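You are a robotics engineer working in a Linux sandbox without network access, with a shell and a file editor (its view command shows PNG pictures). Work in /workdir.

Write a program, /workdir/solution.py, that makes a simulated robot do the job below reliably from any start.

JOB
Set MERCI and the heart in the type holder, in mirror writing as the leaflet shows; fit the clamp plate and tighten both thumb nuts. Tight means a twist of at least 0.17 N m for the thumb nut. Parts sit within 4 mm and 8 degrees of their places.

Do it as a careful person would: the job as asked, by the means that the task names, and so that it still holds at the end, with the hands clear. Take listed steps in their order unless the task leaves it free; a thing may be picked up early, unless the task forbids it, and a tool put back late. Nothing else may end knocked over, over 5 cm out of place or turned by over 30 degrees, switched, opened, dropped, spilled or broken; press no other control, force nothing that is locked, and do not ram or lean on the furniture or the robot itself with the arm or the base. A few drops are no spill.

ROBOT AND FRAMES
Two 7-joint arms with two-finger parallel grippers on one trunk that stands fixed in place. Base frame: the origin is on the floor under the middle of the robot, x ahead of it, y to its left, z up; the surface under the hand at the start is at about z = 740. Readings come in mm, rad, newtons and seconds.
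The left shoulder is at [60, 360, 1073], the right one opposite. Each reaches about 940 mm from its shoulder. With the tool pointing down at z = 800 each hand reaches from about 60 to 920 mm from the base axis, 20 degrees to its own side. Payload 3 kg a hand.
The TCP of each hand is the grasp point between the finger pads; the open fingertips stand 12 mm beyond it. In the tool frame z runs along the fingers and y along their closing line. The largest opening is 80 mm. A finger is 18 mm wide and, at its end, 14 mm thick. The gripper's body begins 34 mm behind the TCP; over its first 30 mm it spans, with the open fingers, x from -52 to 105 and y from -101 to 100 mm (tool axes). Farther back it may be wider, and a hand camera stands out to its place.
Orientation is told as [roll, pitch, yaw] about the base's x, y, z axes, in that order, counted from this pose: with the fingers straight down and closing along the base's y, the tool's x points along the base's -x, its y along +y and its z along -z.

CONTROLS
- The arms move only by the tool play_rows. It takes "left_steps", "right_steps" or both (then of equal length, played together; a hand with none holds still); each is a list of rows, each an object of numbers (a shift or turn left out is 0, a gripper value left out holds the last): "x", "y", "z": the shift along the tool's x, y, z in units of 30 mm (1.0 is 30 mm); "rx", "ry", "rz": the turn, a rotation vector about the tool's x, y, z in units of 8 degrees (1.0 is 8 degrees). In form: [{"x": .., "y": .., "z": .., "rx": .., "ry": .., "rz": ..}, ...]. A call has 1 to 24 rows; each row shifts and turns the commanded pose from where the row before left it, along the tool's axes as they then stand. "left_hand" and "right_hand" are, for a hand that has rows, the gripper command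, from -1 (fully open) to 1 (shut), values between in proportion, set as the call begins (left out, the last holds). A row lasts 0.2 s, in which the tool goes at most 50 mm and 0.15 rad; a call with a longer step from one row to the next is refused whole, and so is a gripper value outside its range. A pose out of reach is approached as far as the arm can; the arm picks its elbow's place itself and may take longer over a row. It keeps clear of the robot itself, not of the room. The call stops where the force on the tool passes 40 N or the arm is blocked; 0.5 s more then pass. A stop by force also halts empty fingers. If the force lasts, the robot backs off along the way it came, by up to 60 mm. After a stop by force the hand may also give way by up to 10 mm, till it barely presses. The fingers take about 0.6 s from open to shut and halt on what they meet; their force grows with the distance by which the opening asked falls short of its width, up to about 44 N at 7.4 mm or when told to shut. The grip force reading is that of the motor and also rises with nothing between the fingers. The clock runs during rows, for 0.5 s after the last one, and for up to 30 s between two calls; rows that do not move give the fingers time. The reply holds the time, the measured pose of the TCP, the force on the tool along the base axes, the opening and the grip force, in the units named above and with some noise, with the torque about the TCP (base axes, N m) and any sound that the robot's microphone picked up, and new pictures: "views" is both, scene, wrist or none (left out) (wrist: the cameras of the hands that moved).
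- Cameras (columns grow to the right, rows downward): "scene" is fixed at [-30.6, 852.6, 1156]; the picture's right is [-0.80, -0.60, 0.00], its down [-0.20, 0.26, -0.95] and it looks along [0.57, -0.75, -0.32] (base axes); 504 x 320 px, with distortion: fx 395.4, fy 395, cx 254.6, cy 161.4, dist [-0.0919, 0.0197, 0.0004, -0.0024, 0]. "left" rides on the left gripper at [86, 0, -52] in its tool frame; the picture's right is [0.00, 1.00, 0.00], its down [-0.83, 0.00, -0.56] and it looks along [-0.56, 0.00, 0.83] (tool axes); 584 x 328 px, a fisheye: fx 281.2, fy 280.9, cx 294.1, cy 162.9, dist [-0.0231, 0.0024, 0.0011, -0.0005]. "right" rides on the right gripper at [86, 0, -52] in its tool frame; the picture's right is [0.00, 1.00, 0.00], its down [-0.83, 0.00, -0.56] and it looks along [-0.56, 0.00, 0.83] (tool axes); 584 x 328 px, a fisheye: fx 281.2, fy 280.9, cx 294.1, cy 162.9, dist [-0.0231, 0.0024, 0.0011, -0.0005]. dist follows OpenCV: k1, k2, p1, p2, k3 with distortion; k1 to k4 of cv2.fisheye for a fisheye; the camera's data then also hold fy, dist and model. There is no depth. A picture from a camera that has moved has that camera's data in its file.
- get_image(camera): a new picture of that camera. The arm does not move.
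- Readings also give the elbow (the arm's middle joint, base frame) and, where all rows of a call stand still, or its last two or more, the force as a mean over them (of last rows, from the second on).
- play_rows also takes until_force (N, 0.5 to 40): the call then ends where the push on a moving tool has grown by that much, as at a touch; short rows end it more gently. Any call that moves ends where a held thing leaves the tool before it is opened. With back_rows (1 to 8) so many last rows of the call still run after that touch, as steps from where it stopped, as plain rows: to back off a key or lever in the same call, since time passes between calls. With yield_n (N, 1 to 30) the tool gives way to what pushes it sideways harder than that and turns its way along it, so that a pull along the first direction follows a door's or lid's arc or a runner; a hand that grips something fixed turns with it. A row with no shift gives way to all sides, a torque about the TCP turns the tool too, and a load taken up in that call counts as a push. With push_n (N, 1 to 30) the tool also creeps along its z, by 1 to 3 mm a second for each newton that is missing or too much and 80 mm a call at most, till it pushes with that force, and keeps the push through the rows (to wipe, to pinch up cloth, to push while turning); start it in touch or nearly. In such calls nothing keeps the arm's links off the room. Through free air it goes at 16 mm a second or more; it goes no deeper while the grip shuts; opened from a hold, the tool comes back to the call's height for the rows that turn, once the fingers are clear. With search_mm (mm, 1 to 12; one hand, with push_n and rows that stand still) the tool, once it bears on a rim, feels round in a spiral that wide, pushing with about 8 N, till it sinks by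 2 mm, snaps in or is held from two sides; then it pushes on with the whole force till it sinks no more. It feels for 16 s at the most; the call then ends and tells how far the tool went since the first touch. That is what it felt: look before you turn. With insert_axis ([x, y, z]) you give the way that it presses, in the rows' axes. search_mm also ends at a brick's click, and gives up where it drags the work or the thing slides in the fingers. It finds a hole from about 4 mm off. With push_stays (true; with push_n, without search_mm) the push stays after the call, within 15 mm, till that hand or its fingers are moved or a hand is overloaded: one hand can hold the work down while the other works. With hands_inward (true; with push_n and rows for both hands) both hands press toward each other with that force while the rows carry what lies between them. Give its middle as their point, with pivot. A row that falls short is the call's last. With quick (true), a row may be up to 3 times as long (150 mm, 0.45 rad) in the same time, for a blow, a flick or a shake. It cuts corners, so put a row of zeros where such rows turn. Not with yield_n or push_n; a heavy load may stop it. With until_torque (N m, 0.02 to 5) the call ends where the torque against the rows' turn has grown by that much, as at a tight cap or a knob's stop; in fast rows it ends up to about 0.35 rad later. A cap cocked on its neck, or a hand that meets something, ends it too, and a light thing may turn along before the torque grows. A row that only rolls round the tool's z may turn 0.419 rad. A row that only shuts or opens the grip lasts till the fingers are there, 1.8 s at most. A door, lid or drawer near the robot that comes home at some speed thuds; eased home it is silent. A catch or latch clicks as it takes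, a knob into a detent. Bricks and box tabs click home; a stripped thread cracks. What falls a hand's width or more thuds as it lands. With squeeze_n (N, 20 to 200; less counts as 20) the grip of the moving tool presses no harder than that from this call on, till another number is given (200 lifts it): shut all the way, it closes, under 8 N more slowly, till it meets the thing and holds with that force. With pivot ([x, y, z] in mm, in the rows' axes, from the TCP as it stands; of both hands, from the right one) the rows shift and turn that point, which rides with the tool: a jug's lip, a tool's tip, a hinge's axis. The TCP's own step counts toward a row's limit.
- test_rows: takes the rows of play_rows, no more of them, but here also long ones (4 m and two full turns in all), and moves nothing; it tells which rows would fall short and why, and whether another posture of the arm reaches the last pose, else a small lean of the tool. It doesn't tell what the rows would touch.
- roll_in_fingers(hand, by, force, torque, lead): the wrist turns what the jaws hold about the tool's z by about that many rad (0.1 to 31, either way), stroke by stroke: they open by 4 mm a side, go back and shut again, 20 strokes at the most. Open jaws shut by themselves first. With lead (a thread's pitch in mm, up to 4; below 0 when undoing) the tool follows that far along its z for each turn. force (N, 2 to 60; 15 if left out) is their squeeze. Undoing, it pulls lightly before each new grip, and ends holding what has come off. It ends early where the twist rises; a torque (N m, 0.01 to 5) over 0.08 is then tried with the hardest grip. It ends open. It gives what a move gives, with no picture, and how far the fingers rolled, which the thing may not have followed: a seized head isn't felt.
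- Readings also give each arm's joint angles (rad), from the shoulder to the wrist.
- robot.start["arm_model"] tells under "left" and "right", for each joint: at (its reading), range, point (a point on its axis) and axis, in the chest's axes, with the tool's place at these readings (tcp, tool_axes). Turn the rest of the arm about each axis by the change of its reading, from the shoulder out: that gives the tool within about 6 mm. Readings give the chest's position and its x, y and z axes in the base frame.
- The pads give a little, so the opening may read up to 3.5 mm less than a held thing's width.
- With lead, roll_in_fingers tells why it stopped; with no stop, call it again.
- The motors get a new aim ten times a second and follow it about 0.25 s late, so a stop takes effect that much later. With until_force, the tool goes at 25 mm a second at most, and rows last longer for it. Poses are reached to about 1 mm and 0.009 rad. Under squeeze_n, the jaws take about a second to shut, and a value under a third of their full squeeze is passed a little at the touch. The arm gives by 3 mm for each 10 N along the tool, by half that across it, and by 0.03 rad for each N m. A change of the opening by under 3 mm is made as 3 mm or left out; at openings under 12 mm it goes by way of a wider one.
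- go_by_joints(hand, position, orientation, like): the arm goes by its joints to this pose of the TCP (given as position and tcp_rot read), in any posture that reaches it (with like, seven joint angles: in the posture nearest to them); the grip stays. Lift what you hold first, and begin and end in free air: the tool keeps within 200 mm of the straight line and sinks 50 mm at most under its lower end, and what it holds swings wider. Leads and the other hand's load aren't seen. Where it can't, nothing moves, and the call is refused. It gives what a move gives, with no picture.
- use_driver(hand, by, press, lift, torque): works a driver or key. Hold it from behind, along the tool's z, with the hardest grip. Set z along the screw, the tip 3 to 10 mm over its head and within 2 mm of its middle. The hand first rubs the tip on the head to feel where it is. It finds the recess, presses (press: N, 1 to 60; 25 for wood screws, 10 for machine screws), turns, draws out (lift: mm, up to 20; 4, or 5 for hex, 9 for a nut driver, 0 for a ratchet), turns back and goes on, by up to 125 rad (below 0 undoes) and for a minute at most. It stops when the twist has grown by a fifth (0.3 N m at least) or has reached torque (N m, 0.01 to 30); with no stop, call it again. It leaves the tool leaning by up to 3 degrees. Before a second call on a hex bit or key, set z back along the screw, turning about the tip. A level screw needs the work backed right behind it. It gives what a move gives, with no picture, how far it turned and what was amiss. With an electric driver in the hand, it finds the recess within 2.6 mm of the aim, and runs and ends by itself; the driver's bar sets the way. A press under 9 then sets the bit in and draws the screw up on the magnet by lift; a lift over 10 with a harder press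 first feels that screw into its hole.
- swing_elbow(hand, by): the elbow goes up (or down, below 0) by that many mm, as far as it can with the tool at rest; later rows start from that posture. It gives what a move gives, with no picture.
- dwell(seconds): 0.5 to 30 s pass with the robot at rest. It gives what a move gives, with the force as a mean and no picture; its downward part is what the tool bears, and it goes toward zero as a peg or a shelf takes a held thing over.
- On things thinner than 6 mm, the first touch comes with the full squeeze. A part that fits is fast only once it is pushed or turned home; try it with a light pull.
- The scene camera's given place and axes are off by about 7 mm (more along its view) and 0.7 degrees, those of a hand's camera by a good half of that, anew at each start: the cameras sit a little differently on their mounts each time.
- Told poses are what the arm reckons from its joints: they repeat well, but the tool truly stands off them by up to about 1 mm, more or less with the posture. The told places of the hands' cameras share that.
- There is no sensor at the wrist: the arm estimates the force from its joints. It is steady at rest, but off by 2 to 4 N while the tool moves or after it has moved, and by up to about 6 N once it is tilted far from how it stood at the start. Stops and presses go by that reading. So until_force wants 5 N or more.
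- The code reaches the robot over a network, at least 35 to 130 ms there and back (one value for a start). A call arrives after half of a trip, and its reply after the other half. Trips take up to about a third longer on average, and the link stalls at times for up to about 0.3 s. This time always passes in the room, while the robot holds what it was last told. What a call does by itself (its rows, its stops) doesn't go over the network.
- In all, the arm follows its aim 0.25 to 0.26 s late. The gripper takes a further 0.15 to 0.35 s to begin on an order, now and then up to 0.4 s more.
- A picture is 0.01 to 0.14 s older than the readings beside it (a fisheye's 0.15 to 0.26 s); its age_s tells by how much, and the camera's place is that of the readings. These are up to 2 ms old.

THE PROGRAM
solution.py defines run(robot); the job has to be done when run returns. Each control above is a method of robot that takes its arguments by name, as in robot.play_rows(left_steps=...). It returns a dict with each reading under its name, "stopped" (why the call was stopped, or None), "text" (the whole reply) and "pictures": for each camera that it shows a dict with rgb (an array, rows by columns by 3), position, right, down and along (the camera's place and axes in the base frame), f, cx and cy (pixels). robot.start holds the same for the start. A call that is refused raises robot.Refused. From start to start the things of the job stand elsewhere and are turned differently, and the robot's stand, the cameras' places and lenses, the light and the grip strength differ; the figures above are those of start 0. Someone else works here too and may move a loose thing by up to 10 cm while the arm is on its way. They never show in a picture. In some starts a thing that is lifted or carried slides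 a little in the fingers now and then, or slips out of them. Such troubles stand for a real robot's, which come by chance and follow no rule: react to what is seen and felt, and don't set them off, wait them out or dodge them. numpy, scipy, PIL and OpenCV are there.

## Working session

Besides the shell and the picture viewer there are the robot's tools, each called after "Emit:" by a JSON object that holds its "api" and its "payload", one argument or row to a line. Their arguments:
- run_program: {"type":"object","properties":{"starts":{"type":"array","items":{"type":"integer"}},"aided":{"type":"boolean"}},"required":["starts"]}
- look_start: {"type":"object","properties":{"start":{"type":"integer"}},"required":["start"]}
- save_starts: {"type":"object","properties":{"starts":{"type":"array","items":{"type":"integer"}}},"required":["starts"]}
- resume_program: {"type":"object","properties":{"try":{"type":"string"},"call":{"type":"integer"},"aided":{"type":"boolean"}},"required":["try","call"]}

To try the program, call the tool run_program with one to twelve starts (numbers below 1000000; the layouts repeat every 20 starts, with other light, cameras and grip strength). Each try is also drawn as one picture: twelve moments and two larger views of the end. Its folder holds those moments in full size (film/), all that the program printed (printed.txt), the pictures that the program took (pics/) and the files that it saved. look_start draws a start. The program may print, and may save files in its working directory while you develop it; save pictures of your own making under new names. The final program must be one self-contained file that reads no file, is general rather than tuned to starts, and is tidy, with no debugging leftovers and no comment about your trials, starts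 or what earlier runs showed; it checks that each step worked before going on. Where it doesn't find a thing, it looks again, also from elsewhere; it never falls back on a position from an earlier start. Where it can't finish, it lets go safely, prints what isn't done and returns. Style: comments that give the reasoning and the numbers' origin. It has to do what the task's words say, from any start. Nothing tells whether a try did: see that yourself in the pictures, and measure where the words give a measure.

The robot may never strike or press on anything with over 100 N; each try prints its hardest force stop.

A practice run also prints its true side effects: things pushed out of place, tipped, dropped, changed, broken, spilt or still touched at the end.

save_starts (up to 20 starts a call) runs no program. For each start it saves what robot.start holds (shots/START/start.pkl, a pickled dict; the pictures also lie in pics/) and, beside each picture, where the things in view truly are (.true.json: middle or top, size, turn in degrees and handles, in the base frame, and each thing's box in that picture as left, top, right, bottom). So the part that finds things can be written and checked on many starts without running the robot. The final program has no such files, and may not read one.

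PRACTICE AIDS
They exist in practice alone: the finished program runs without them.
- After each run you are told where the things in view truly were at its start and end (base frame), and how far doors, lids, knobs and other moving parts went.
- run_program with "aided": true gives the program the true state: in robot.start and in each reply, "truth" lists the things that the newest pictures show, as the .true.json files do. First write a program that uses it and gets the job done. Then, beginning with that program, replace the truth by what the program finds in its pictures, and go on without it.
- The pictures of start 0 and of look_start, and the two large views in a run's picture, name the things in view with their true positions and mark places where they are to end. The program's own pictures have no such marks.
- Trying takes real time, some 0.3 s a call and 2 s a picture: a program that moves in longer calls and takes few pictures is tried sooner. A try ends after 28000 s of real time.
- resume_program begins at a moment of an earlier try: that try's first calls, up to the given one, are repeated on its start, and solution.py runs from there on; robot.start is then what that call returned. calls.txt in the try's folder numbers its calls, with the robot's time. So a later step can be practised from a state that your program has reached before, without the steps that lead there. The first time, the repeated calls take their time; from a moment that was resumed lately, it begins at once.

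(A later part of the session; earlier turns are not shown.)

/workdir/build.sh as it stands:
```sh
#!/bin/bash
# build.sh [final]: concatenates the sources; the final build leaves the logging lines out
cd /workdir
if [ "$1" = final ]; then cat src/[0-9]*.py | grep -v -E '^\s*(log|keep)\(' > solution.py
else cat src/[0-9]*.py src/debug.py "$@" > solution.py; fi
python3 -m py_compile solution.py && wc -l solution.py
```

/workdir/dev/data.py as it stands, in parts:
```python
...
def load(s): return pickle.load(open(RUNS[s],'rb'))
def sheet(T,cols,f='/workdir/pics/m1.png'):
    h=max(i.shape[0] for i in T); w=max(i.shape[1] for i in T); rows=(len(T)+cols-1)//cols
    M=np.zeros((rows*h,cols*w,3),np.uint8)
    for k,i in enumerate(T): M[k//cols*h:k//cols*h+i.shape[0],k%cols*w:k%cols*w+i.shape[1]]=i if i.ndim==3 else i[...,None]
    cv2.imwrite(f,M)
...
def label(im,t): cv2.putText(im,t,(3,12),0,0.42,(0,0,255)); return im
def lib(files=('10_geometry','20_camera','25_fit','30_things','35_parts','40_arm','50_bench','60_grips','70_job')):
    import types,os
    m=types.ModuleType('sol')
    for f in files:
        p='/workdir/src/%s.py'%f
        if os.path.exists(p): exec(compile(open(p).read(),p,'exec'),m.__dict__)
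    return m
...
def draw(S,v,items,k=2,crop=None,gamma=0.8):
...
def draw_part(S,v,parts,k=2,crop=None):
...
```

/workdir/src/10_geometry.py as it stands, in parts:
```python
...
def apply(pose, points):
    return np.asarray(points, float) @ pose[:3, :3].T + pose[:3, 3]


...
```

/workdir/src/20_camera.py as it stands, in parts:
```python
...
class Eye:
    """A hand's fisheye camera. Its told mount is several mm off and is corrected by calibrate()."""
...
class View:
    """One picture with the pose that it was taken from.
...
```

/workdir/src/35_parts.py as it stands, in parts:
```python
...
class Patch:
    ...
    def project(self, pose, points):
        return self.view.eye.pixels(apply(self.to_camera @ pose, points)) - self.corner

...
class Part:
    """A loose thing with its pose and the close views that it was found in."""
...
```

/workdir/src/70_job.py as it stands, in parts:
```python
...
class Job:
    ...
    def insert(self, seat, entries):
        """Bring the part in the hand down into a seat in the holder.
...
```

```bash
cd /workdir; cat src/70_job.py
```

```text
# ----------------------------------------------------------------------------- the job

# From the +x end of the slot, every letter's top toward the handle: that is the leaflet's mirror writing.
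WORD = ("M", "E", "R", "C", "I", "heart")
# For the left arm; the right one mirrors them. All are above and in front of the leaflets, which are 265 mm high.
PARKED = (400, 560, 1060, 0, 0, 0)
SURVEY = (((410, 400, 1060, 0, 22, 0), 80), ((490, 400, 1070, 0, 0, 0), 20),
          ((490, 130, 1070, 0, 0, 0), 50), ((410, 130, 1060, 0, 22, 0), 30))
SURVEY_SHIFTS = ((0, 0), (-40, 60), (20, -60))
# A nut slides 4 mm over the stud's tip and then runs down a thread of 1 mm pitch to the plate.
NUT_STARTED, NUT_HOME, PITCH = STUD_TIP - 4, RIM + PLATE_THICKNESS, 1.0
# The stamps stop the open fingers at 42 degrees either way from square to the row.
SWING = 35.0
# Half as much again as is asked; the pads slip at 0.35 N m.
TIGHT = 0.26


class Job:
    def __init__(self, robot):
        self.arms = [Arm(robot, "left"), Arm(robot, "right")]
        self.active = None          # the arm that is not parked
        self.bench = None
        self.surveys, self.stale = 0, True
        self.carrying = None        # the plan of the part in the hand
        self.failed = []            # the arms and waypoints of picks that went wrong
        self.down, self.tight = set(), set()

    # -- getting about

    def obstacles(self):
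        return self.bench.obstacles() if self.bench else []

    def engage(self, arm):
        """Let one arm work, or none; the other waits at the side."""
        if self.active not in (None, arm):
            self.active.go(self.active.mirrored(PARKED), self.obstacles())
        self.active = arm

    def effort(self, arm, way):
        repeats = sum(arm is other and np.abs(way - failed).max() < 12 for other, failed in self.failed)
        return 2 * arm.strain(way) + 0.4 * (arm is not self.active) + abs(way[3] - arm.aim[3]) / 500 + 1.5 * repeats

    def look_at(self, target, distance, earlier=(), toward=None):
        """A picture of a place: from a given side, else 40 degrees off the earlier ones, else from above."""
        def unfit(side):
            if toward is None and earlier:
                return 15 * sum(max(0, side @ unit(view.origin - target) - 0.77) for view in earlier)
            return 8 * (1 - side @ (UP if toward is None else toward))

        options = []
        for arm, yaw, pitch, farther in itertools.product(self.arms, range(-180, 180, 30), (30, 15, 0, -15), (0, 40, 90)):
            pose = arm.viewpoint(target, distance + farther, yaw, pitch)
            options += [(unfit(-(pose @ arm.eye.mount)[:3, 2]) + farther / 60 + self.effort(arm, way), arm, way)
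                        for way in arm.ways_for(pose)]
        obstacles, refusals = self.obstacles(), 0
        for _, arm, way in sorted(options, key=lambda option: option[0]):
            points = arm.points
            if lifted(way, points)[2] == way[2] and arm.clearance([way], obstacles, points) > 0:
                self.engage(arm)
                path = arm.path_to(way, obstacles)
                if path:
                    return arm.follow(path, look=True)
                refusals += 1
                if refusals == 12:
                    break
        raise Trouble("no hand can get a close look at a thing")

    # -- finding things

    def survey(self):
        """Eight pictures from high up, from other places each time. The first ones also calibrate the cameras."""
        shift = np.r_[SURVEY_SHIFTS[self.surveys % len(SURVEY_SHIFTS)], 0, 0, 0, 0]
        self.surveys += 1
        views = []
        for arm in sorted(self.arms, key=lambda arm: arm is not self.active):
            self.engage(arm)
            for way, opening in SURVEY:
                arm.spread(opening)
                views.append(arm.go(arm.mirrored(way + shift), self.obstacles(), look=True))
            arm.calibrated = arm.calibrated or calibrate(arm.eye, views[-len(SURVEY):]) > 0.85
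            if not arm.calibrated:
                raise Trouble(f"the {arm.side} camera does not show the finger pads clearly")
        return views

    def take_stock(self):
        views = self.survey()
        self.bench = self.bench or Bench(views)
        self.bench.views = views
        self.find_holder()
        self.bench.find_spots()
        if not self.having("plate"):
            self.find_plate()
        self.examine_spots()
        self.stale = False

    def having(self, kind):
        return [part for part in [*self.bench.fitted, *self.bench.loose] if part.kind == kind and part.named]

    def locate_holder(self, views, hidden=()):
        """Correct the holder's pose, which a push of 4 N shifts. Once the plate is on, its edges are the clearer."""
        bench = self.bench
        plates = [part for part in bench.fitted if part.kind == "plate"]
        shape, seat = (PLATE, bench.fitted[plates[0]]) if plates else (HOLDER, np.eye(4))
        pose, share = align(shape, bench.holder @ seat, views, ON_LEVEL, (12, 8, 5, 3, 2), bench.parts(*plates) + list(hidden))
        log("holder", share, step_between(bench.holder @ seat, pose) * K)
        if share < 0.55:
            raise Trouble("the holder is not where it was")
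        bench.move_holder(pose @ inverse(seat))

    def find_holder(self):
        bench = self.bench
        for pose in bench.holder_places():
            bench.move_holder(pose)
            middle = apply(pose, (0, 0, RIM))
            views = [self.look_at(middle, 200)]
            views.append(self.look_at(middle, 200, views))
            try:
                self.locate_holder(views)
            except Trouble:
                continue
            for part in list(bench.fitted):
                if part.kind != "plate" and not any(self.in_place(part, bench.fitted[part], view) for view in views):
                    del bench.fitted[part]
            return
        raise Trouble("the holder was not found")

    def find_plate(self):
        bench = self.bench
        for pose in bench.plate_places():
            plate = Part("plate", pose)
            plate.views.append(self.look_at(plate.centre, 200))
            plate.views.append(self.look_at(plate.centre, 180, plate.views))
            neighbours = bench.neighbours(plate.centre)
            plate.refit(plate.views, neighbours)
            plate.refit(plate.views, neighbours, ALL)
            log("plate", plate.likeness, plate.pose[:3, 3], tilt_of(plate.pose))
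            # On the edge of a 6 mm board the plate leans by 2 degrees or more.
            if tilt_of(plate.pose) < 1.7:
                plate.pose = rested("plate", plate.pose)
            if plate.settle((TABLE, BOARD, TABLE + RIB_TOP), neighbours):
                if abs(plate.bottom - TABLE - RIB_TOP) < 1:
                    bench.fixtures.append(RIBS.at(plate.pose))
                bench.loose.append(plate)
                return
        raise Trouble("the clamp plate was not found")

    def examine_spots(self):
        """Look at the spots, nearest to the holder first, till all parts and whatever stands by them are known."""
        bench = self.bench
        while bench.spots:
            unnamed = sum(not part.named for part in bench.loose)
            complete = sum(not self.having(kind) for kind in WORD) <= unnamed and len(self.having("nut")) >= 2
            wanted = [i for i, spot in enumerate(bench.spots) if not complete or distance_from(bench.parts(), spot) < 60]
            if not wanted:
                break
            self.examine(bench.spots[wanted[0]])

    def examine(self, spot):
        bench = self.bench
        neighbours = bench.neighbours(spot)
        views = [self.look_at(spot, 150)]
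        views.append(self.look_at(spot, 135, views))
        part = recognise(views, spot, neighbours)
        found = part.settle(LEVELS, neighbours)
        # A thing that lies or leans, or fits badly, gets two more looks, one of them at its face.
        if part.likeness > 0.5 and not (found and part.named and tilt_of(part.pose) < 1):
            views.append(self.look_at(part.centre, 135, toward=part.pose[:3, 2]))
            views.append(self.look_at(part.centre, 135, views))
            part = recognise(views, part.centre, neighbours)
            found = part.settle(LEVELS, neighbours)
        log("examine", spot, part.kind, found, part.likeness, part.marked, part.centre, yaw_of(part.pose), tilt_of(part.pose))
        bench.spots = [other for other in bench.spots if other is not spot]
        # Among the things nearby is a brass bead with a hole, 18 mm across, that fills 0.6 of a nut's outline.
        if found and (part.kind != "nut" or part.likeness > 0.75):
            bench.loose.append(part)
            bench.spots = [other for other in bench.spots if distance_from(part.boxes(), other) > 6]
        elif part.likeness > 0.3:
            bench.clutter.append(spot)

    def in_place(self, part, seat, view):
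        """Whether a view shows a part at its seat in the holder; corrects the part's pose."""
        part.pose = self.bench.holder @ seat
        # The holder hides the feet, and one view tells a nut's height or its place along the row, but not both.
        part.refit([view], self.bench.neighbours(part.centre, part), (0, 1, 1, 0, 0, 0) if part.kind == "nut" else SLIDING,
                   self.bench.holder)
        off = step_between(self.bench.holder @ seat, part.pose)
        log("in place", part.kind, part.likeness, part.marked, off * K)
        clear = part.likeness > 0.6 if part.kind == "plate" else part.marked > 0.6
        return clear and np.linalg.norm(off[:3]) < 3.5 and abs(off[5]) < 0.1

    # -- moving things

    def plan(self, part, goals, fine):
        """A plan that the robot agrees to, with the arm brought over the part, and the view from there."""
        for _ in range(4):
            efforts = {arm: lambda way, arm=arm: self.effort(arm, way) for arm in self.arms}
            plan = best_plan(self.bench, part, goals, fine, efforts)
            if plan is None:
                break
            arm, points = plan.arm, hand_points(plan.width + PLAY)
            log("plan", part.kind, fine, arm.side, plan.pick, plan.place, plan.grip[:3, 3])
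            self.engage(arm)
            arm.spread(plan.width + PLAY)
            start, end = approach(plan.pick, points), approach(plan.place, points)
            across = next(arm.route(start, end, self.obstacles(), points), None)
            path = across and arm.path_to(start, self.obstacles(), [plan.pick, start] + across + [plan.place])
            if path:
                return plan, arm.follow(path, look=True)
            self.failed += 2 * [(arm, plan.pick)]
        return None, None

    def pick_up(self, plan, view):
        """Take a part after a last look at it, since it may have been moved meanwhile."""
        arm, part, bench = plan.arm, plan.part, self.bench
        bench.loose.remove(part)
        part.pose = plan.pose
        # A flat view tells distance badly, so then the earlier ones help.
        views = [view] + part.views * (plan.pick[4] < -10)
        free = (1, 1, 0, 0, 0, 0) if part.kind == "nut" else SLIDING
        found = part.refit(views, bench.neighbours(part.centre), free)
        log("last look", part.kind, found, part.likeness, part.marked, step_between(plan.pose, part.pose) * K)
        if not found or apart(part.pose, plan.pose) > 4:
            raise Trouble(f"the {part.kind} is not where it was")
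        self.failed.append((arm, plan.pick))
        plan.pick = waypoint(part.pose @ plan.grip, plan.pick[3])
        arm.move([approach(plan.pick, arm.points)])
        if arm.press(plan.pick, 3.0, 8.0) > 2.5:
            raise Trouble(f"the fingers met something on their way to the {part.kind}")
        arm.spread(0, squeeze_n=200)
        log("grip", arm.gap, plan.width, arm.where - plan.pick)
        if abs(arm.gap - plan.width) > 2.5:
            arm.spread(plan.width + PLAY)
            raise Trouble(f"the fingers did not get the {part.kind}")
        # The pads centre and square the part; along them it stays where it was.
        off = (inverse(plan.grip) @ inverse(part.pose) @ arm.pose)[:3, 3]
        plan.grip = plan.grip @ frame(off * (1, 0, 1))
        arm.load = part.shape.at(inverse(plan.grip))
        self.carrying = plan
        arm.move([approach(plan.pick, arm.points)], 15.0)
        self.check_hold(arm.rise(2, look=True))

    def check_hold(self, view):
        """Measure how the part sits in the fingers. One that has slid far is better put down and taken anew."""
        plan = self.carrying
        arm, part = plan.arm, plan.part
        expected = part.pose = arm.pose @ inverse(plan.grip)
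        free = (1, 1, 0, 0, 1, 1) if part.kind == "plate" else (1, 0, 0, 0, 1, 0)
        found = part.refit([view], self.bench.neighbours(part.centre), free, arm.pose)
        log("hold", part.kind, found, part.likeness, part.marked, step_between(expected, part.pose) * K, arm.gap)
        keep("hold", part, view, expected)
        if not found or abs(arm.gap - plan.width) > 2.5 or turn_between(expected, part.pose) > 8 \
                or np.linalg.norm(step_between(expected, part.pose)[:3]) > 3:
            raise Trouble(f"the {part.kind} has slid in the fingers")
        plan.grip = inverse(part.pose) @ arm.pose

    def release(self):
        plan, self.carrying = self.carrying, None
        plan.arm.load = []
        plan.arm.spread(plan.width + PLAY)

    def stage(self, part):
        """Move a part that can't go straight into the holder to a free place: upright if that can be done."""
        places = self.bench.free_places()
        for rest in [frame()] + [frame(pitch=90), frame(pitch=-90), frame(roll=98), frame(roll=-98)] * (part.kind in WIDTHS):
            rest = frame((0, 0, -Part(part.kind, rest).bottom)) @ rest
            rest[:2, 3] -= Part(part.kind, rest).centre[:2]
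            goals = [frame(place, yaw) @ rest for place in places for yaw in range(0, 360, 30)]
            plan, view = self.plan(part, goals, False) if goals else (None, None)
            if plan:
                break
        else:
            raise Trouble(f"no hand can take the {part.kind}")
        self.pick_up(plan, view)
        arm = plan.arm
        self.check_hold(arm.go(lifted(plan.place, arm.points, 2), self.obstacles(), look=True))
        place = waypoint(plan.goal @ plan.grip, plan.place[3])
        arm.move([raised(place, 12)], 10.0)
        if arm.press(raised(place, -1.5)) > 5:
            raise Trouble(f"something is in the way where the {part.kind} was to go")
        self.release()
        arm.rise()
        self.failed.pop()
        if part.kind == "plate":
            raise Trouble("the plate had to be moved")
        self.bench.spots.insert(0, Part(part.kind, plan.goal).centre)
        self.examine(self.bench.spots[0])

    def fetch(self, kind, seats):
        """Pick a part up in a grip that suits one of its seats in the holder, and tell which seat."""
        bench = self.bench
        for _ in range(5):
            parts = sorted((part for part in self.having(kind) if part in bench.loose), key=lambda part: -part.marked)
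            for part in parts:
                plan, view = self.plan(part, [bench.holder @ seat for seat in seats], True)
                if plan:
                    self.pick_up(plan, view)
                    return inverse(bench.holder) @ plan.goal
            if not parts and kind in WIDTHS:
                parts = sorted((part for part in bench.loose if not part.named),
                               key=lambda part: abs(WIDTHS[part.kind] - WIDTHS[kind]))
            if not parts:
                bench.loose = [part for part in bench.loose if part.kind == "plate"]
                raise Trouble(f"the {kind} was not found")
            self.stage(parts[0])
        raise Trouble(f"the {kind} could not be brought into a good grip")

    def insert(self, seat, entries):
        """Bring the part in the hand down into a seat in the holder.

        Its way leads through narrow places; each is given by its height over the seat and by how far along
        the slot the part is best off the seat there. Where it sticks, the robot feels for the way in.
        """
        plan, bench = self.carrying, self.bench
        arm = plan.arm

        def way(height, along=0.0):
            return waypoint(bench.holder @ frame((along, 0, height)) @ seat @ plan.grip, plan.place[3])

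        def measure(view):
            self.check_hold(view)
            self.locate_holder([view], plan.part.boxes(1.0))
            keep("holder", plan.part, view, bench.holder)

        measure(arm.go(lifted(way(0, entries[0][1]), arm.points, 8), self.obstacles(), look=True))
        for _ in range(3):
            over = way(entries[0][0] + 4, entries[0][1])
            measure(arm.move([np.r_[over[:2], arm.aim[2], over[3:]], over], 10.0, look=True))
            for (height, along), (deeper, _) in zip(entries, entries[1:] + [(-3.5, 0)]):
                arm.move([np.r_[way(0, along)[:2], arm.aim[2], way(0)[3:]]])
                for feel in (True, False):
                    arm.press(np.r_[arm.aim[:2], way(deeper + 2)[2], arm.aim[3:]], 1.5)
                    short = arm.where[2] - way(max(0, deeper + 2))[2]
                    log("press", plan.part.kind, height, short, (inverse(bench.holder @ seat) @ arm.pose @ inverse(plan.grip))[:3, 3], arm.reading("ft_force"))
                    if short < 2 or not feel:
                        break
                    arm.play([{}] * 3, push_n=9, search_mm=3)
                    log("search", arm.reply["stopped"], arm.reply["text"].split("\n")[-3:])
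                    arm.aim = arm.where
                if short >= 2:
                    break
            else:
                return
            arm.move([np.r_[arm.aim[:2], over[2] + 6, arm.aim[3:]]], 5.0)
        raise Trouble(f"the {plan.part.kind} did not go in")

    def leave(self, seat):
        """Let go of the part in its seat, and see that it is there."""
        plan, bench = self.carrying, self.bench
        arm, part = plan.arm, plan.part
        # Feeling its way in, the part may have dragged the holder along.
        part.pose = arm.pose @ inverse(plan.grip)
        dragged = np.r_[(part.pose - bench.holder @ seat)[:2, 3], 0]
        self.release()
        view = arm.rise(15, look=True)
        bench.move_holder(frame(dragged) @ bench.holder)
        if part.kind != "plate":
            self.locate_holder([view], part.shape.at(bench.holder @ seat, 1.0))
        keep("leave", part, view, bench.holder @ seat)
        if not self.in_place(part, seat, view):
            raise Trouble(f"the {part.kind} does not sit right")
        self.failed.pop()
        bench.fitted[part] = seat

    # -- the steps

    def set_stamp(self, kind):
        """Each stamp goes in a little off the one before and is slid up to it: the slot has only 3.5 mm to spare."""
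        packed = SLOT_LENGTH / 2 - sum(WIDTHS[other] for other in WORD[:WORD.index(kind)]) - WIDTHS[kind] / 2
        spare = SLOT_LENGTH - sum(WIDTHS[other] for other in WORD)
        last = kind == WORD[-1]
        entry = frame((packed - (spare / 2 if last else 3), 0, SLOT_FLOOR))
        self.fetch(kind, [entry])
        self.insert(entry, [(RIM - SLOT_FLOOR, 0)])
        arm = self.carrying.arm
        if not last:
            reached = (inverse(self.bench.holder) @ arm.pose @ inverse(self.carrying.grip))[0, 3]
            arm.move([raised(arm.where, 0.5)])
            arm.press(arm.aim + np.r_[self.bench.holder[:3, 0] * (packed + 0.8 - reached), 0, 0, 0], 1.0)
        self.leave(entry if last else frame((packed, 0, SLOT_FLOOR)))

    def fit_plate(self):
        """The window passes over the letters, which are packed toward +x, before the holes meet the studs."""
        seat = self.fetch("plate", [frame((0, 0, RIM), yaw) for yaw in (0, 180)])
        self.insert(seat, [(SLOT_FLOOR + LETTER_TOP - RIM, 0.7), (STUD_TIP - RIM, 0)])
        self.leave(seat)

    def start_nut(self, x):
        seat = self.fetch("nut", [frame((x, 0, NUT_STARTED), flip + yaw) for yaw in (0, 20, -20) for flip in (0, 180)])
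        self.insert(seat, [(STUD_TIP - NUT_STARTED, 0)])
        self.leave(seat)

    def nut_on(self, x):
        nuts = [part for part, seat in self.bench.fitted.items() if part.kind == "nut" and seat[0, 3] * x > 0]
        return nuts[0] if nuts else None

    def straddle(self, x):
        """Bring open fingers down round the nut on a stud, square to the row. Returns the arm and that waypoint."""
        bench, nut = self.bench, self.nut_on(x)
        points = hand_points(2 * NUT_RADIUS + PLAY)

        def pose(flip):
            return bench.holder @ frame((x, 0, NUT_HOME + FINGERTIP + 2.5), flip) @ FINGERS_DOWN

        options = [(sum(self.effort(arm, turned(way, by)) for by in (-SWING, SWING)), arm, flip, way)
                   for arm in self.arms for flip in (0, 180) for way in arm.ways_for(pose(flip))]
        for cost, arm, flip, way in sorted(options, key=lambda option: option[0]):
            sweep = [turned(way, by) for by in np.linspace(-SWING, SWING, 5)]
            if cost == np.inf or arm.clearance(sweep, bench.obstacles(nut, 0.0), points) < 0:
                continue
            self.engage(arm)
            arm.spread(2 * NUT_RADIUS + PLAY)
            path = arm.path_to(raised(way, 35), self.obstacles(), sweep)
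            if path:
                self.inspect_nut(nut, arm.follow(path, look=True))
                way = waypoint(pose(flip), way[3])
                arm.move([raised(way, 30)])
                if arm.press(way, 3.0, 8.0) > 2:
                    self.failed.append((arm, turned(way, SWING)))
                    raise Trouble("the fingers met something on their way to a nut")
                return arm, way
        raise Trouble("no hand can turn a nut there")

    def inspect_nut(self, nut, view):
        """See that a nut is on its stud, and note how high."""
        self.locate_holder([view])
        seat = self.bench.fitted[nut]
        if not self.in_place(nut, seat, view):
            raise Trouble("a nut is not on its stud")
        seat[2, 3] = np.clip(nut.pose[2, 3] - TABLE, NUT_HOME, NUT_STARTED)
        log("nut height", nut.pose[2, 3])

    def run_down(self, x):
        """Turn a nut down clockwise in strokes. The light squeeze slips before it could turn the holder."""
        strokes = int(360 * (NUT_STARTED - NUT_HOME) / PITCH / (2 * SWING))
        for _ in range(3):
            arm, way = self.straddle(x)
            for _ in range(strokes // 3):
                arm.move([turned(way, SWING)])
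                arm.spread(0, squeeze_n=20)
                if abs(arm.gap - 2 * NUT_RADIUS) > 3:
                    raise Trouble("the fingers did not get the nut on its stud")
                arm.move([turned(way, -SWING)])
                arm.spread(2 * NUT_RADIUS + PLAY, squeeze_n=200)
            arm.move([way])
            self.inspect_nut(self.nut_on(x), arm.move([raised(way, 35)], 15.0, look=True))
        self.down.add(self.nut_on(x))

    def tighten(self, x):
        """Go on with the wrist's own strokes, which feel the torque, till it is reached with the nut on the plate."""
        for _ in range(4):
            arm, way = self.straddle(x)
            for _ in range(8):
                arm.move([turned(way, SWING - 3)])
                stopped = arm.call("roll_in_fingers", hand=arm.side, by=1.05, torque=TIGHT, lead=PITCH)
                log("roll", stopped, arm.where - way, arm.reply["text"].split("\n")[-3:])
                arm.aim, arm.opening = arm.where, None
                arm.spread(2 * NUT_RADIUS + PLAY)
                if stopped:
                    break
            arm.move([way])
            nut = self.nut_on(x)
            self.inspect_nut(nut, arm.move([raised(way, 35)], 15.0, look=True))
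            if stopped and "torque asked for" in stopped and self.bench.fitted[nut][2, 3] < NUT_HOME + 2.5:
                self.tight.add(nut)
                return
        raise Trouble("a nut did not become tight")

    # -- the whole

    def let_go(self):
        """After trouble: put what the hand still holds back where it came from, and clear the table."""
        arm, plan = self.active, self.carrying
        if plan and arm.gap > 5:
            arm.rise(10)
            arm.go(lifted(plan.pick, arm.points, 10), self.obstacles())
            arm.press(raised(plan.pick, -1), 2.0)
        if plan:
            self.release()
        elif arm and arm.opening == 0:
            arm.spread(arm.gap + PLAY, squeeze_n=200)
        if arm:
            arm.rise(10)

    def remaining(self):
        """The steps that are still to do, in their order: (what, method, arguments)."""
        fitted = [part.kind for part in self.bench.fitted] if self.bench else []
        steps = [(f"set the stamp {kind}", self.set_stamp, kind) for kind in WORD if kind not in fitted]
        steps += [("fit the clamp plate", self.fit_plate)] * ("plate" not in fitted)
        nuts = {x: self.bench and self.nut_on(x) for x in (STUD_X, -STUD_X)}
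        for number, (x, nut) in enumerate(nuts.items(), 1):
            steps += [(f"put thumb nut {number} on its stud", self.start_nut, x)] * (not nut)
            steps += [(f"run thumb nut {number} down", self.run_down, x)] * (nut not in self.down)
        return steps + [(f"tighten thumb nut {number}", self.tighten, x)
                        for number, (x, nut) in enumerate(nuts.items(), 1) if nut not in self.tight]

    def work(self):
        # The hands start somewhere over the table: first up, above the leaflets, then aside.
        for arm in self.arms:
            arm.move([np.r_[arm.aim[:2], 1070, arm.aim[3:]], arm.mirrored(PARKED)])
        troubles = {}
        while self.remaining():
            what, step, *arguments = self.remaining()[0]
            try:
                if self.stale:
                    self.let_go()
                    self.take_stock()
                else:
                    log("STEP", what)
                    step(*arguments)
            except Trouble as trouble:
                print(f"Trying to {what}: {trouble}.")
                self.stale = True
                troubles[what] = troubles.get(what, 0) + 1
                if troubles[what] == 8:
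                    return

    def finish(self):
        """Leave the hands empty and at the sides."""
        for _ in range(3):
            try:
                self.let_go()
                return self.engage(None)
            except Trouble as trouble:
                print(f"Clearing the hands: {trouble}.")


def run(robot):
    job = Job(robot)
    try:
        job.work()
    except Trouble as trouble:
        print(f"Giving up: {trouble}.")
    job.finish()
    left = [step[0] for step in job.remaining()]
    print("Not done: " + "; ".join(left) + "." if left else "Done: the type is set and clamped.")
```

```bash
cd /workdir; ./build.sh
```

```text
1792 solution.py
```

Emit:
{"api": "run_program", "payload": {
  "starts": [4]
}}

```text
start 4: the program crashed; ended at 169 s after 91 calls; force stops 0; side effects: none; picture: runs/015_start4/film.png
truly, at the start (base frame, mm): type holder middle [463.0, 32.0, 757.0], turned -92.0 degrees; heart stamp middle [563.0, 159.0, 754.0], turned -125.0 degrees; letter i stamp middle [338.0, 53.0, 754.0], turned -115.0 degrees; letter c stamp middle [325.0, 255.0, 754.0], turned 89.0 degrees; letter r stamp middle [319.0, 191.0, 754.0], turned 171.0 degrees; letter e stamp middle [340.0, 10.0, 754.0], turned 136.0 degrees; letter m stamp middle [357.0, 431.0, 754.0], turned -18.0 degrees; clamp plate middle [386.0, -218.0, 756.0], turned -92.0 degrees; thumb nut middle [301.0, -133.0, 751.0], turned -47.0 degrees; thumb nut middle [495.0, -158.0, 746.0], turned -166.0 degrees; letter a stamp middle [424.0, 311.0, 760.0], turned -90.0 degrees; letter l stamp middle [486.0, 259.0, 760.0], turned -90.0 degrees; type board middle [455.0, 285.0, 743.0], turned -90.0 degrees; small flower middle [434.0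, 627.0, 758.0], turned -22.0 degrees; small flower middle [368.0, 593.0, 758.0], turned -56.0 degrees; small peg board middle [400.0, 660.0, 750.0], turned -90.0 degrees
truly, at the end (base frame, mm): type holder middle [463.0, 32.0, 757.0], turned -92.0 degrees; heart stamp middle [563.0, 159.0, 754.0], turned -125.0 degrees; letter i stamp middle [338.0, 53.0, 754.0], turned -115.0 degrees; letter c stamp middle [325.0, 255.0, 754.0], turned 89.0 degrees; letter r stamp middle [319.0, 191.0, 754.0], turned 171.0 degrees; letter e stamp middle [340.0, 10.0, 754.0], turned 136.0 degrees; letter m stamp middle [357.0, 431.0, 754.0], turned -18.0 degrees; clamp plate middle [386.0, -218.0, 756.0], turned -92.0 degrees; thumb nut middle [301.0, -133.0, 751.0], turned -47.0 degrees; thumb nut middle [495.0, -158.0, 746.0], turned -166.0 degrees; letter a stamp middle [424.0, 311.0, 760.0], turned -90.0 degrees; small flower middle [368.0, 593.0, 758.0], turned -56.0 degrees; type board middle [455.0, 285.0, 743.0], turned -90.0 degrees; small flower middle [434.0, 627.0, 758.0], turned -22.0 degrees; letter l stamp middle [486.0, 259.0, 760.0], turned -90.0 degrees; small flower middle [368.0, 659.0, 758.0], turned -73.0 degrees
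Traceback (most recent call last):
  File "solution.py", line 1789, in run
    try: _run(ROBOT)
         ~~~~^^^^^^^
  File "solution.py", line 1753, in run
    job.work()
    ~~~~~~~~^^
  File "solution.py", line 1732, in work
    step(*arguments)
    ~~~~^^^^^^^^^^^^
  File "solution.py", line 1595, in set_stamp
    self.fetch(kind, [entry])
    ~~~~~~~~~~^^^^^^^^^^^^^^^
  File "solution.py", line 1519, in fetch
    self.pick_up(plan, view)
    ~~~~~~~~~~~~^^^^^^^^^^^^
  File "solution.py", line 1441, in pick_up
    views = [view] + part.views * (plan.pick[4] < -10)
                     ~~~~~~~~~~~^~~~~~~~~~~~~~~~~~~~~~
TypeError: can't multiply sequence by non-int of type 'numpy.bool'
```

```bash
cd /workdir; cat runs/015_start4/log.txt; sed -i 's/views = \[view\] + part.views \* (plan.pick\[4\] < -10)/views = [view] + (part.views if plan.pick[4] < -10 else [])/' src/70_job.py; ./build.sh
```

```text
  30    42 holder 0.72 [-3.1 -0.1 -0.0 -0.0 -0.0 -2.2]
  34    59 plate 0.74 [385.7 -216.9 753.5] 3.88
  38    64 plate 0.69 [384.6 -218.2 752.1] 5.96
  42    70 examine [337.0 52.0 750.0] I True 0.80 0.77 [337.4 53.5 753.8] 63.43 0.00
  46    77 examine [337.0 7.0 750.0] E True 0.81 0.89 [339.1 10.5 753.8] 135.96 0.00
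  50    83 examine [316.0 187.0 750.0] R True 0.84 0.82 [318.3 191.6 753.8] 172.53 0.00
  54    90 examine [562.0 160.0 750.0] heart True 0.86 0.89 [562.1 158.9 753.8] -125.29 0.00
  58    96 examine [493.0 -152.0 750.0] nut True 0.93 0.99 [494.0 -157.3 745.5] 48.63 0.00
  62   103 examine [301.0 -137.0 750.0] nut True 0.80 0.97 [300.5 -132.9 751.5] 55.65 0.00
  66   112 examine [322.0 253.0 750.0] C True 0.77 0.74 [323.6 254.8 753.8] 89.86 0.00
  74   128 examine [487.0 259.0 750.0] L True 0.77 0.75 [485.4 258.6 759.8] -90.27 0.00
  82   147 examine [424.0 313.0 750.0] A True 0.74 0.90 [421.7 308.0 762.6] -89.72 12.77
  88   162 examine [355.0 427.0 750.0] M True 0.90 0.74 [357.4 431.1 753.8] -17.46 0.00
  88   162 STEP set the stamp M
  88   162 plan M True left [356.9 431.2 770.0 -17.5 20.0 0.0] [410.6 -0.9 782.0 -92.2 20.0 -0.0] [-0.5 0.0 30.0]
  91   169 real time 130.64
1792 solution.py
```

Emit:
{"api": "run_program", "payload": {
  "starts": [4],
  "aided": true
}}

```text
start 4: the program ran to its end; ended at 2211 s after 1455 calls; force stops 0; side effects: none; picture: runs/016_start4/film.png
truly, at the start (base frame, mm): type holder middle [463.0, 32.0, 757.0], turned -92.0 degrees; heart stamp middle [563.0, 159.0, 754.0], turned -125.0 degrees; letter i stamp middle [338.0, 53.0, 754.0], turned -115.0 degrees; letter c stamp middle [325.0, 255.0, 754.0], turned 89.0 degrees; letter r stamp middle [319.0, 191.0, 754.0], turned 171.0 degrees; letter e stamp middle [340.0, 10.0, 754.0], turned 136.0 degrees; letter m stamp middle [357.0, 431.0, 754.0], turned -18.0 degrees; clamp plate middle [386.0, -218.0, 756.0], turned -92.0 degrees; thumb nut middle [301.0, -133.0, 751.0], turned -47.0 degrees; thumb nut middle [495.0, -158.0, 746.0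], turned -166.0 degrees; letter a stamp middle [424.0, 311.0, 760.0], turned -90.0 degrees; letter l stamp middle [486.0, 259.0, 760.0], turned -90.0 degrees; type board middle [455.0, 285.0, 743.0], turned -90.0 degrees; small flower middle [434.0, 627.0, 758.0], turned -22.0 degrees; small flower middle [368.0, 593.0, 758.0], turned -56.0 degrees; small peg board middle [400.0, 660.0, 750.0], turned -90.0 degrees
truly, at the end (base frame, mm): type holder middle [462.0, 32.0, 757.0], turned -92.0 degrees; heart stamp middle [563.0, 159.0, 754.0], turned -125.0 degrees; letter i stamp middle [338.0, 53.0, 754.0], turned -115.0 degrees; letter c stamp middle [503.0, -59.0, 755.0], turned 90.0 degrees; letter e stamp middle [342.0, 9.0, 755.0], turned 138.0 degrees; letter m stamp middle [329.0, 20.0, 755.0], turned 139.0 degrees; clamp plate middle [386.0, -218.0, 756.0], turned -92.0 degrees; thumb nut middle [301.0, -133.0, 751.0], turned -47.0 degrees; thumb nut middle [495.0, -158.0, 746.0], turned -166.0 degrees; end knob middle [428.0, -587.0, 755.0], turned -90.0 degrees; small bead middle [428.0, -533.0, 754.0], turned -90.0 degrees; small flower middle [434.0, 627.0, 758.0], turned -22.0 degrees; new bead middle [428.0, -641.0, 757.0], turned -90.0 degrees; cracked bead middle [482.0, -587.0, 757.0], turned -90.0 degrees; small bead middle [428.0, -479.0, 754.0], turned -90.0 degrees; small bead middle [482.0, -533.0, 754.0], turned -90.0 degrees
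Trying to set the stamp M: the M has slid in the fingers.
Trying to set the stamp M: the M has slid in the fingers.
Trying to set the stamp E: the E has slid in the fingers.
Trying to set the stamp E: the E has slid in the fingers.
Trying to set the stamp E: the E has slid in the fingers.
Trying to set the stamp E: the E has slid in the fingers.
Trying to set the stamp E: the E has slid in the fingers.
Trying to set the stamp E: the E has slid in the fingers.
Trying to set the stamp M: the M was not found.
Trying to set the stamp M: no hand can get a close look at a thing.
Trying to set the stamp M: the M was not found.
Trying to set the stamp M: the right arm did not get where it was sent (None).
Trying to set the stamp M: the M was not found.
Trying to set the stamp M: the M was not found.
Not done: set the stamp M; set the stamp E; set the stamp R; set the stamp C; set the stamp I; set the stamp heart; fit the clamp plate; put thumb nut 1 on its stud; run thumb nut 1 down; put thumb nut 2 on its stud; run thumb nut 2 down; tighten thumb nut 1; tighten thumb nut 2.
```

```bash
cd /workdir; head -70 runs/016_start4/log.txt; tail -3 runs/016_start4/log.txt; cat dev/data.py
```

```text
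  30    43 holder 0.88 [-3.0 0.2 -0.0 0.0 -0.0 -2.1]
  34    58 plate 0.75 [385.7 -217.0 753.4] 3.85
  38    63 plate 0.69 [384.4 -218.1 751.7] 6.28
  42    69 examine [337.0 52.0 750.0] I True 0.81 0.75 [337.4 53.2 753.8] 64.14 0.00
  46    75 examine [337.0 7.0 750.0] E True 0.81 0.85 [339.8 10.2 753.8] 134.98 0.00
  50    82 examine [316.0 187.0 750.0] R True 0.82 0.80 [318.5 191.5 753.8] 172.39 0.00
  54    88 examine [562.0 160.0 750.0] heart True 0.84 0.95 [562.4 159.1 753.8] -125.73 0.00
  58    95 examine [493.0 -152.0 750.0] nut True 0.94 0.95 [493.8 -157.4 745.5] 37.69 0.00
  62   102 examine [301.0 -137.0 750.0] nut True 0.81 0.95 [300.6 -133.0 751.5] 51.20 0.00
  68   110 examine [322.0 253.0 750.0] C True 0.75 0.79 [323.9 254.7 753.8] 89.13 0.00
  76   127 examine [487.0 259.0 750.0] L True 0.79 0.73 [485.5 258.2 759.8] -91.64 0.00
  86   151 examine [424.0 313.0 750.0] A True 0.81 0.68 [423.9 311.0 759.8] -90.37 0.00
  90   159 examine [382.0 -260.0 750.0] heart False 0.10 0.48 [394.9 -269.5 726.6] 30.55 77.02
  94   169 examine [355.0 433.0 750.0] M True 0.89 0.82 [357.0 431.2 753.8] -18.18 0.00
  94   169 STEP set the stamp M
  94   169 plan M True left [356.6 431.4 770.0 -18.2 20.0 0.0] [410.9 -0.9 782.0 -92.1 20.0 0.0] [-0.5 0.0 30.0]
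  97   176 last look M True 0.93 0.93 [1.0 0.3 -0.0 0.0 0.0 0.0]
 100   181 grip 17.60 18.00 [0.0 -0.1 0.4 -0.0 0.2 -0.0]
 102   184 hold M True 0.97 0.83 [1.4 0.0 -0.2 0.0 -1.6 0.0] 17.60
 104   189 hold M True 0.84 0.68 [-4.7 0.0 0.4 0.0 9.8 -0.0] 17.60
 104   189 PRINT Trying to set the stamp M: the M has slid in the fingers.
 141   242 holder 0.80 [-3.0 0.1 -0.0 0.0 -0.0 -2.1]
 147   256 examine [355.0 433.0 750.0] M True 0.90 0.74 [357.3 431.7 753.8] -19.10 0.00
 147   256 STEP set the stamp M
 147   256 plan M True left [356.8 431.9 770.0 -19.1 20.0 0.0] [410.8 -1.0 782.0 -92.1 20.0 0.0] [-0.5 0.0 30.0]
 150   263 last look M True 0.92 0.94 [1.0 -0.3 -0.0 0.0 0.0 0.0]
 153   268 grip 17.60 18.00 [-0.8 0.5 0.4 0.1 -0.3 0.1]
 155   271 hold M True 0.97 0.81 [1.3 0.0 -0.5 -0.0 -0.8 0.0] 17.60
 157   276 hold M True 0.83 0.66 [-4.7 0.0 0.4 0.0 9.8 -0.0] 17.60
 157   276 PRINT Trying to set the stamp M: the M has slid in the fingers.
 194   329 holder 0.88 [-3.2 -0.3 -0.0 0.0 -0.0 -2.2]
 198   340 examine [385.0 -263.0 750.0] L False 0.00 0.60 [389.4 -276.2 719.1] 112.67 49.25
 202   349 examine [424.0 334.0 750.0] I False 0.00 0.00 [429.3 311.9 721.6] 90.44 180.00
 208   364 examine [352.0 427.0 750.0] M True 0.87 0.76 [358.4 430.8 753.8] -19.64 0.00
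 208   364 STEP set the stamp M
 208   364 plan M True left [357.9 431.0 770.5 -19.6 -0.0 0.0] [410.3 -0.8 782.5 -92.2 -0.0 0.0] [-0.5 0.0 30.5]
 211   371 last look M True 0.94 0.90 [0.9 -0.1 -0.0 0.0 0.0 0.8]
 214   376 grip 17.60 18.00 [0.2 -0.2 0.2 0.3 -0.1 -0.1]
 216   378 hold M True 0.97 0.42 [1.6 0.0 0.0 -0.0 -2.5 -0.0] 17.60
 218   383 hold M True 0.89 0.61 [2.2 -0.0 0.0 0.0 -3.3 -0.0] 17.60
 218   383 holder 0.99 [-0.8 0.2 0.0 -0.0 -0.0 -0.2]
 219   385 hold M True 0.82 0.40 [-2.7 0.0 0.2 -0.0 4.9 -0.0] 17.60
 219   385 holder 0.87 [-0.2 0.5 -0.0 0.0 -0.0 0.0]
 221   388 press M 7.50 -0.10 [0.6 -1.0 -0.1] [-2.3 -0.1 3.1]
 225   393 holder 0.95 [0.2 0.7 0.0 0.0 -0.0 -0.1]
 225   393 in place M 0.78 0.93 [-1.2 -0.6 0.0 0.0 0.0 0.0]
 225   393 STEP set the stamp E
 225   393 plan E True left [342.6 7.4 764.5 -225.0 0.0 0.0] [411.1 18.5 776.5 -92.4 -0.0 0.0] [-4.0 0.0 24.5]
 227   398 last look E True 0.85 0.90 [0.7 0.1 0.0 0.0 0.0 0.8]
 230   404 grip 17.60 18.00 [-0.7 -0.3 0.1 -0.1 -0.1 0.2]
 232   406 hold E True 0.75 0.86 [6.5 -0.0 0.5 -0.0 -11.5 0.0] 17.60
 232   406 PRINT Trying to set the stamp E: the E has slid in the fingers.
 270   461 holder 0.80 [-2.8 -0.0 -0.0 0.0 -0.0 -2.1]
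 270   461 in place M 0.79 0.94 [-2.4 0.0 0.0 0.0 0.0 1.6]
 274   468 examine [337.0 7.0 750.0] E True 0.84 0.88 [341.1 9.5 753.8] 135.82 0.00
 274   468 STEP set the stamp E
 274   468 plan E True right [338.3 12.3 764.5 -44.2 -0.0 0.0] [411.1 9.9 776.5 87.9 0.0 -0.0] [4.0 -0.0 24.5]
 277   473 last look E True 0.92 0.93 [-1.3 0.4 -0.0 0.0 0.0 -0.0]
 280   479 grip 17.60 18.00 [-0.1 -0.2 -0.3 -0.1 0.1 -0.0]
 282   481 hold E True 0.98 0.55 [-1.5 0.0 0.2 0.0 9.0 0.0] 17.60
 282   481 PRINT Trying to set the stamp E: the E has slid in the fingers.
 319   532 holder 0.89 [-2.7 -0.7 -0.0 0.0 -0.0 -2.4]
 319   532 in place M 0.81 0.93 [-2.6 0.4 0.0 0.0 0.0 1.6]
 327   549 examine [340.0 13.0 750.0] E True 0.86 0.67 [341.1 9.5 753.8] 136.10 0.00
 327   549 STEP set the stamp E
 327   549 plan E True left [343.9 6.7 764.5 -223.9 0.0 -0.0] [410.6 17.7 776.5 -92.4 -0.0 0.0] [-4.0 0.0 24.5]
 330   555 last look E True 0.87 0.76 [0.0 -0.0 0.0 -0.0 -0.0 1.6]
 333   560 grip 17.60 18.00 [-0.5 0.1 0.1 0.1 -0.1 -0.1]
 335   562 hold E True 0.75 0.84 [8.1 0.0 0.9 -0.0 -12.3 -0.0] 17.60
 335   562 PRINT Trying to set the stamp E: the E has slid in the fingers.
1452  2206 PRINT Trying to set the stamp M: the M was not found.
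1455  2211 PRINT Not done: set the stamp M; set the stamp E; set the stamp R; set the stamp C; set the stamp I; set the stamp heart; fit the clamp plate; put thumb nut 1 on its stud; run thumb nut 1 down; put thumb nut 2 on its stud; run thumb nut 2 down; tighten thumb nut 1; tighten thumb nut 2.
1455  2211 real time 2055.67
import pickle,glob,sys,numpy as np,cv2
np.set_printoptions(suppress=True,linewidth=200,precision=2)
RUNS={int(f.split('start')[1].split('/')[0]):f for f in ['/workdir/runs/006_start0/data.pkl']+sorted(glob.glob('/workdir/runs/014_*/data.pkl'))}
def load(s): return pickle.load(open(RUNS[s],'rb'))
def sheet(T,cols,f='/workdir/pics/m1.png'):
    h=max(i.shape[0] for i in T); w=max(i.shape[1] for i in T); rows=(len(T)+cols-1)//cols
    M=np.zeros((rows*h,cols*w,3),np.uint8)
    for k,i in enumerate(T): M[k//cols*h:k//cols*h+i.shape[0],k%cols*w:k%cols*w+i.shape[1]]=i if i.ndim==3 else i[...,None]
    cv2.imwrite(f,M)
def bgr(l): return np.ascontiguousarray(l['reply']['pictures'][l['side']]['rgb'][:,:,::-1])
def label(im,t): cv2.putText(im,t,(3,12),0,0.42,(0,0,255)); return im
def lib(files=('10_geometry','20_camera','25_fit','30_things','35_parts','40_arm','50_bench','60_grips','70_job')):
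    import types,os
    m=types.ModuleType('sol')
    for f in files:
        p='/workdir/src/%s.py'%f
        if os.path.exists(p): exec(compile(open(p).read(),p,'exec'),m.__dict__)
    return m
def tool_of(S,r,side):
    roll,pitch,yaw=np.degrees(r[side+'_tcp_rot']); return S.tool_frame(np.r_[r[side+'_position'],yaw,pitch,roll])
def views_of(S,d):
    eyes={s:S.Eye(tool_of(S,d['start'],s),d['start']['pictures'][s]) for s in ('left','right')}
    V=[]
    for l in d['log']:
        s=l['side']; r=l['reply']
        v=S.View(eyes[s],tool_of(S,r,s),r[s+'_finger_gap'],r['pictures'][s]); v.name=l['name']; v.side=s; v.truth=r.get('truth',[]); V.append(v)
    return eyes,V
def draw(S,v,items,k=2,crop=None,gamma=0.8):
    im=(255*(v.rgb[:,:,::-1]/255.)**gamma).astype(np.uint8); o=np.zeros(2)
    if crop is not None:
        c,h=crop; c=np.round(v.project(np.array(c,float))).astype(int); o=c-h
        im=cv2.copyMakeBorder(im,400,400,400,400,0)[max(0,400+o[1]):,max(0,400+o[0]):][:2*h,:2*h]
    im=cv2.resize(im,None,fx=k,fy=k,interpolation=cv2.INTER_CUBIC)
    for shape,pose,*col in items:
        P=S.apply(pose,shape.points)
        if shape.boxes: P=P[v.sees(P,shape.at(pose,-0.2))]
        for p in (v.project(P)-o+0.5)*k-0.5:
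            if np.abs(p).max()<5000: cv2.circle(im,(int(p[0]*16),int(p[1]*16)),12,col[0] if col else (0,0,255),-1,cv2.LINE_AA,4)
    return im
def ready(S,s):
    d=load(s); eyes,V=views_of(S,d)
    for side,eye in eyes.items(): S.calibrate(eye,[v for v in V if v.side==side and v.name.startswith(('survey','start')) and v.gap>5])
    return d,V
def draw_part(S,v,parts,k=2,crop=None):
    im=draw(S,v,[],k,crop); o=np.zeros(2) if crop is None else np.round(v.project(np.array(crop[0],float)))-crop[1]
    for p in parts:
        for h in p.shape.hulls:
            q=(v.project(S.apply(p.pose,h))-o+0.5)*k-0.5
            cv2.polylines(im,[cv2.convexHull(np.int32(q*16))],True,(0,0,255),1,cv2.LINE_AA,4)
        lines=[S.circle(3,11)] if p.kind=='nut' else [np.c_[l,np.full(len(l),28.4)] for l in S.STROKES.get(p.kind,[])]
        for l in lines: cv2.polylines(im,[np.int32(((v.project(S.apply(p.pose,l))-o+0.5)*k-0.5)*16)],False,(255,0,0),1,cv2.LINE_AA,4)
    return im
```

```bash
cd /workdir; cat > dev/kept.py <<'EOF'
import sys; sys.path.insert(0,'/workdir/dev')
from data import *
S=lib()
def kept(run):
    f=glob.glob('/workdir/runs/%s*/kept.pkl'%run)[0]
    K=pickle.load(open(f,'rb'))
    for k in K:
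        e=S.Eye.__new__(S.Eye); e.__dict__.update(k['eye'])
        k['view']=S.View(e,k['tool'],k['gap'],{'rgb':k['rgb']})
    return K
def tile(k,zoom=2,half=80):
    v=k['view']; p=S.Part(k['kind'],k['pose'])
    if k['tag']=='holder': im=draw(S,v,[(S.HOLDER,k['ref'])],1)
    elif k['kind']=='plate': im=draw(S,v,[(S.PLATE,k['pose'])],1)
    else:
        im=draw_part(S,v,[p],zoom,(p.centre,half))
        o=np.round(v.project(p.centre))-half
        for h in p.shape.hulls:
            q=(v.project(S.apply(k['ref'],h))-o+0.5)*zoom-0.5
            cv2.polylines(im,[cv2.convexHull(np.int32(q*16))],True,(0,255,0),1,cv2.LINE_AA,4)
    return label(im,'%d %s %s'%(k['n'],k['tag'],k['kind']))
if __name__=='__main__':
    K=kept(sys.argv[1]); tags=sys.argv[2].split(','); a,b=(int(x) for x in sys.argv[3:5]) if len(sys.argv)>3 else (0,9999)
    T=[tile(k) for k in K if (k['tag'] in tags or k['kind'] in tags) and a<=k['n']<=b][:20]
    sheet(T,min(len(T),1300//T[0].shape[1]))
EOF
python3 dev/kept.py 016 hold 0 340
```

```text
(no output)
```

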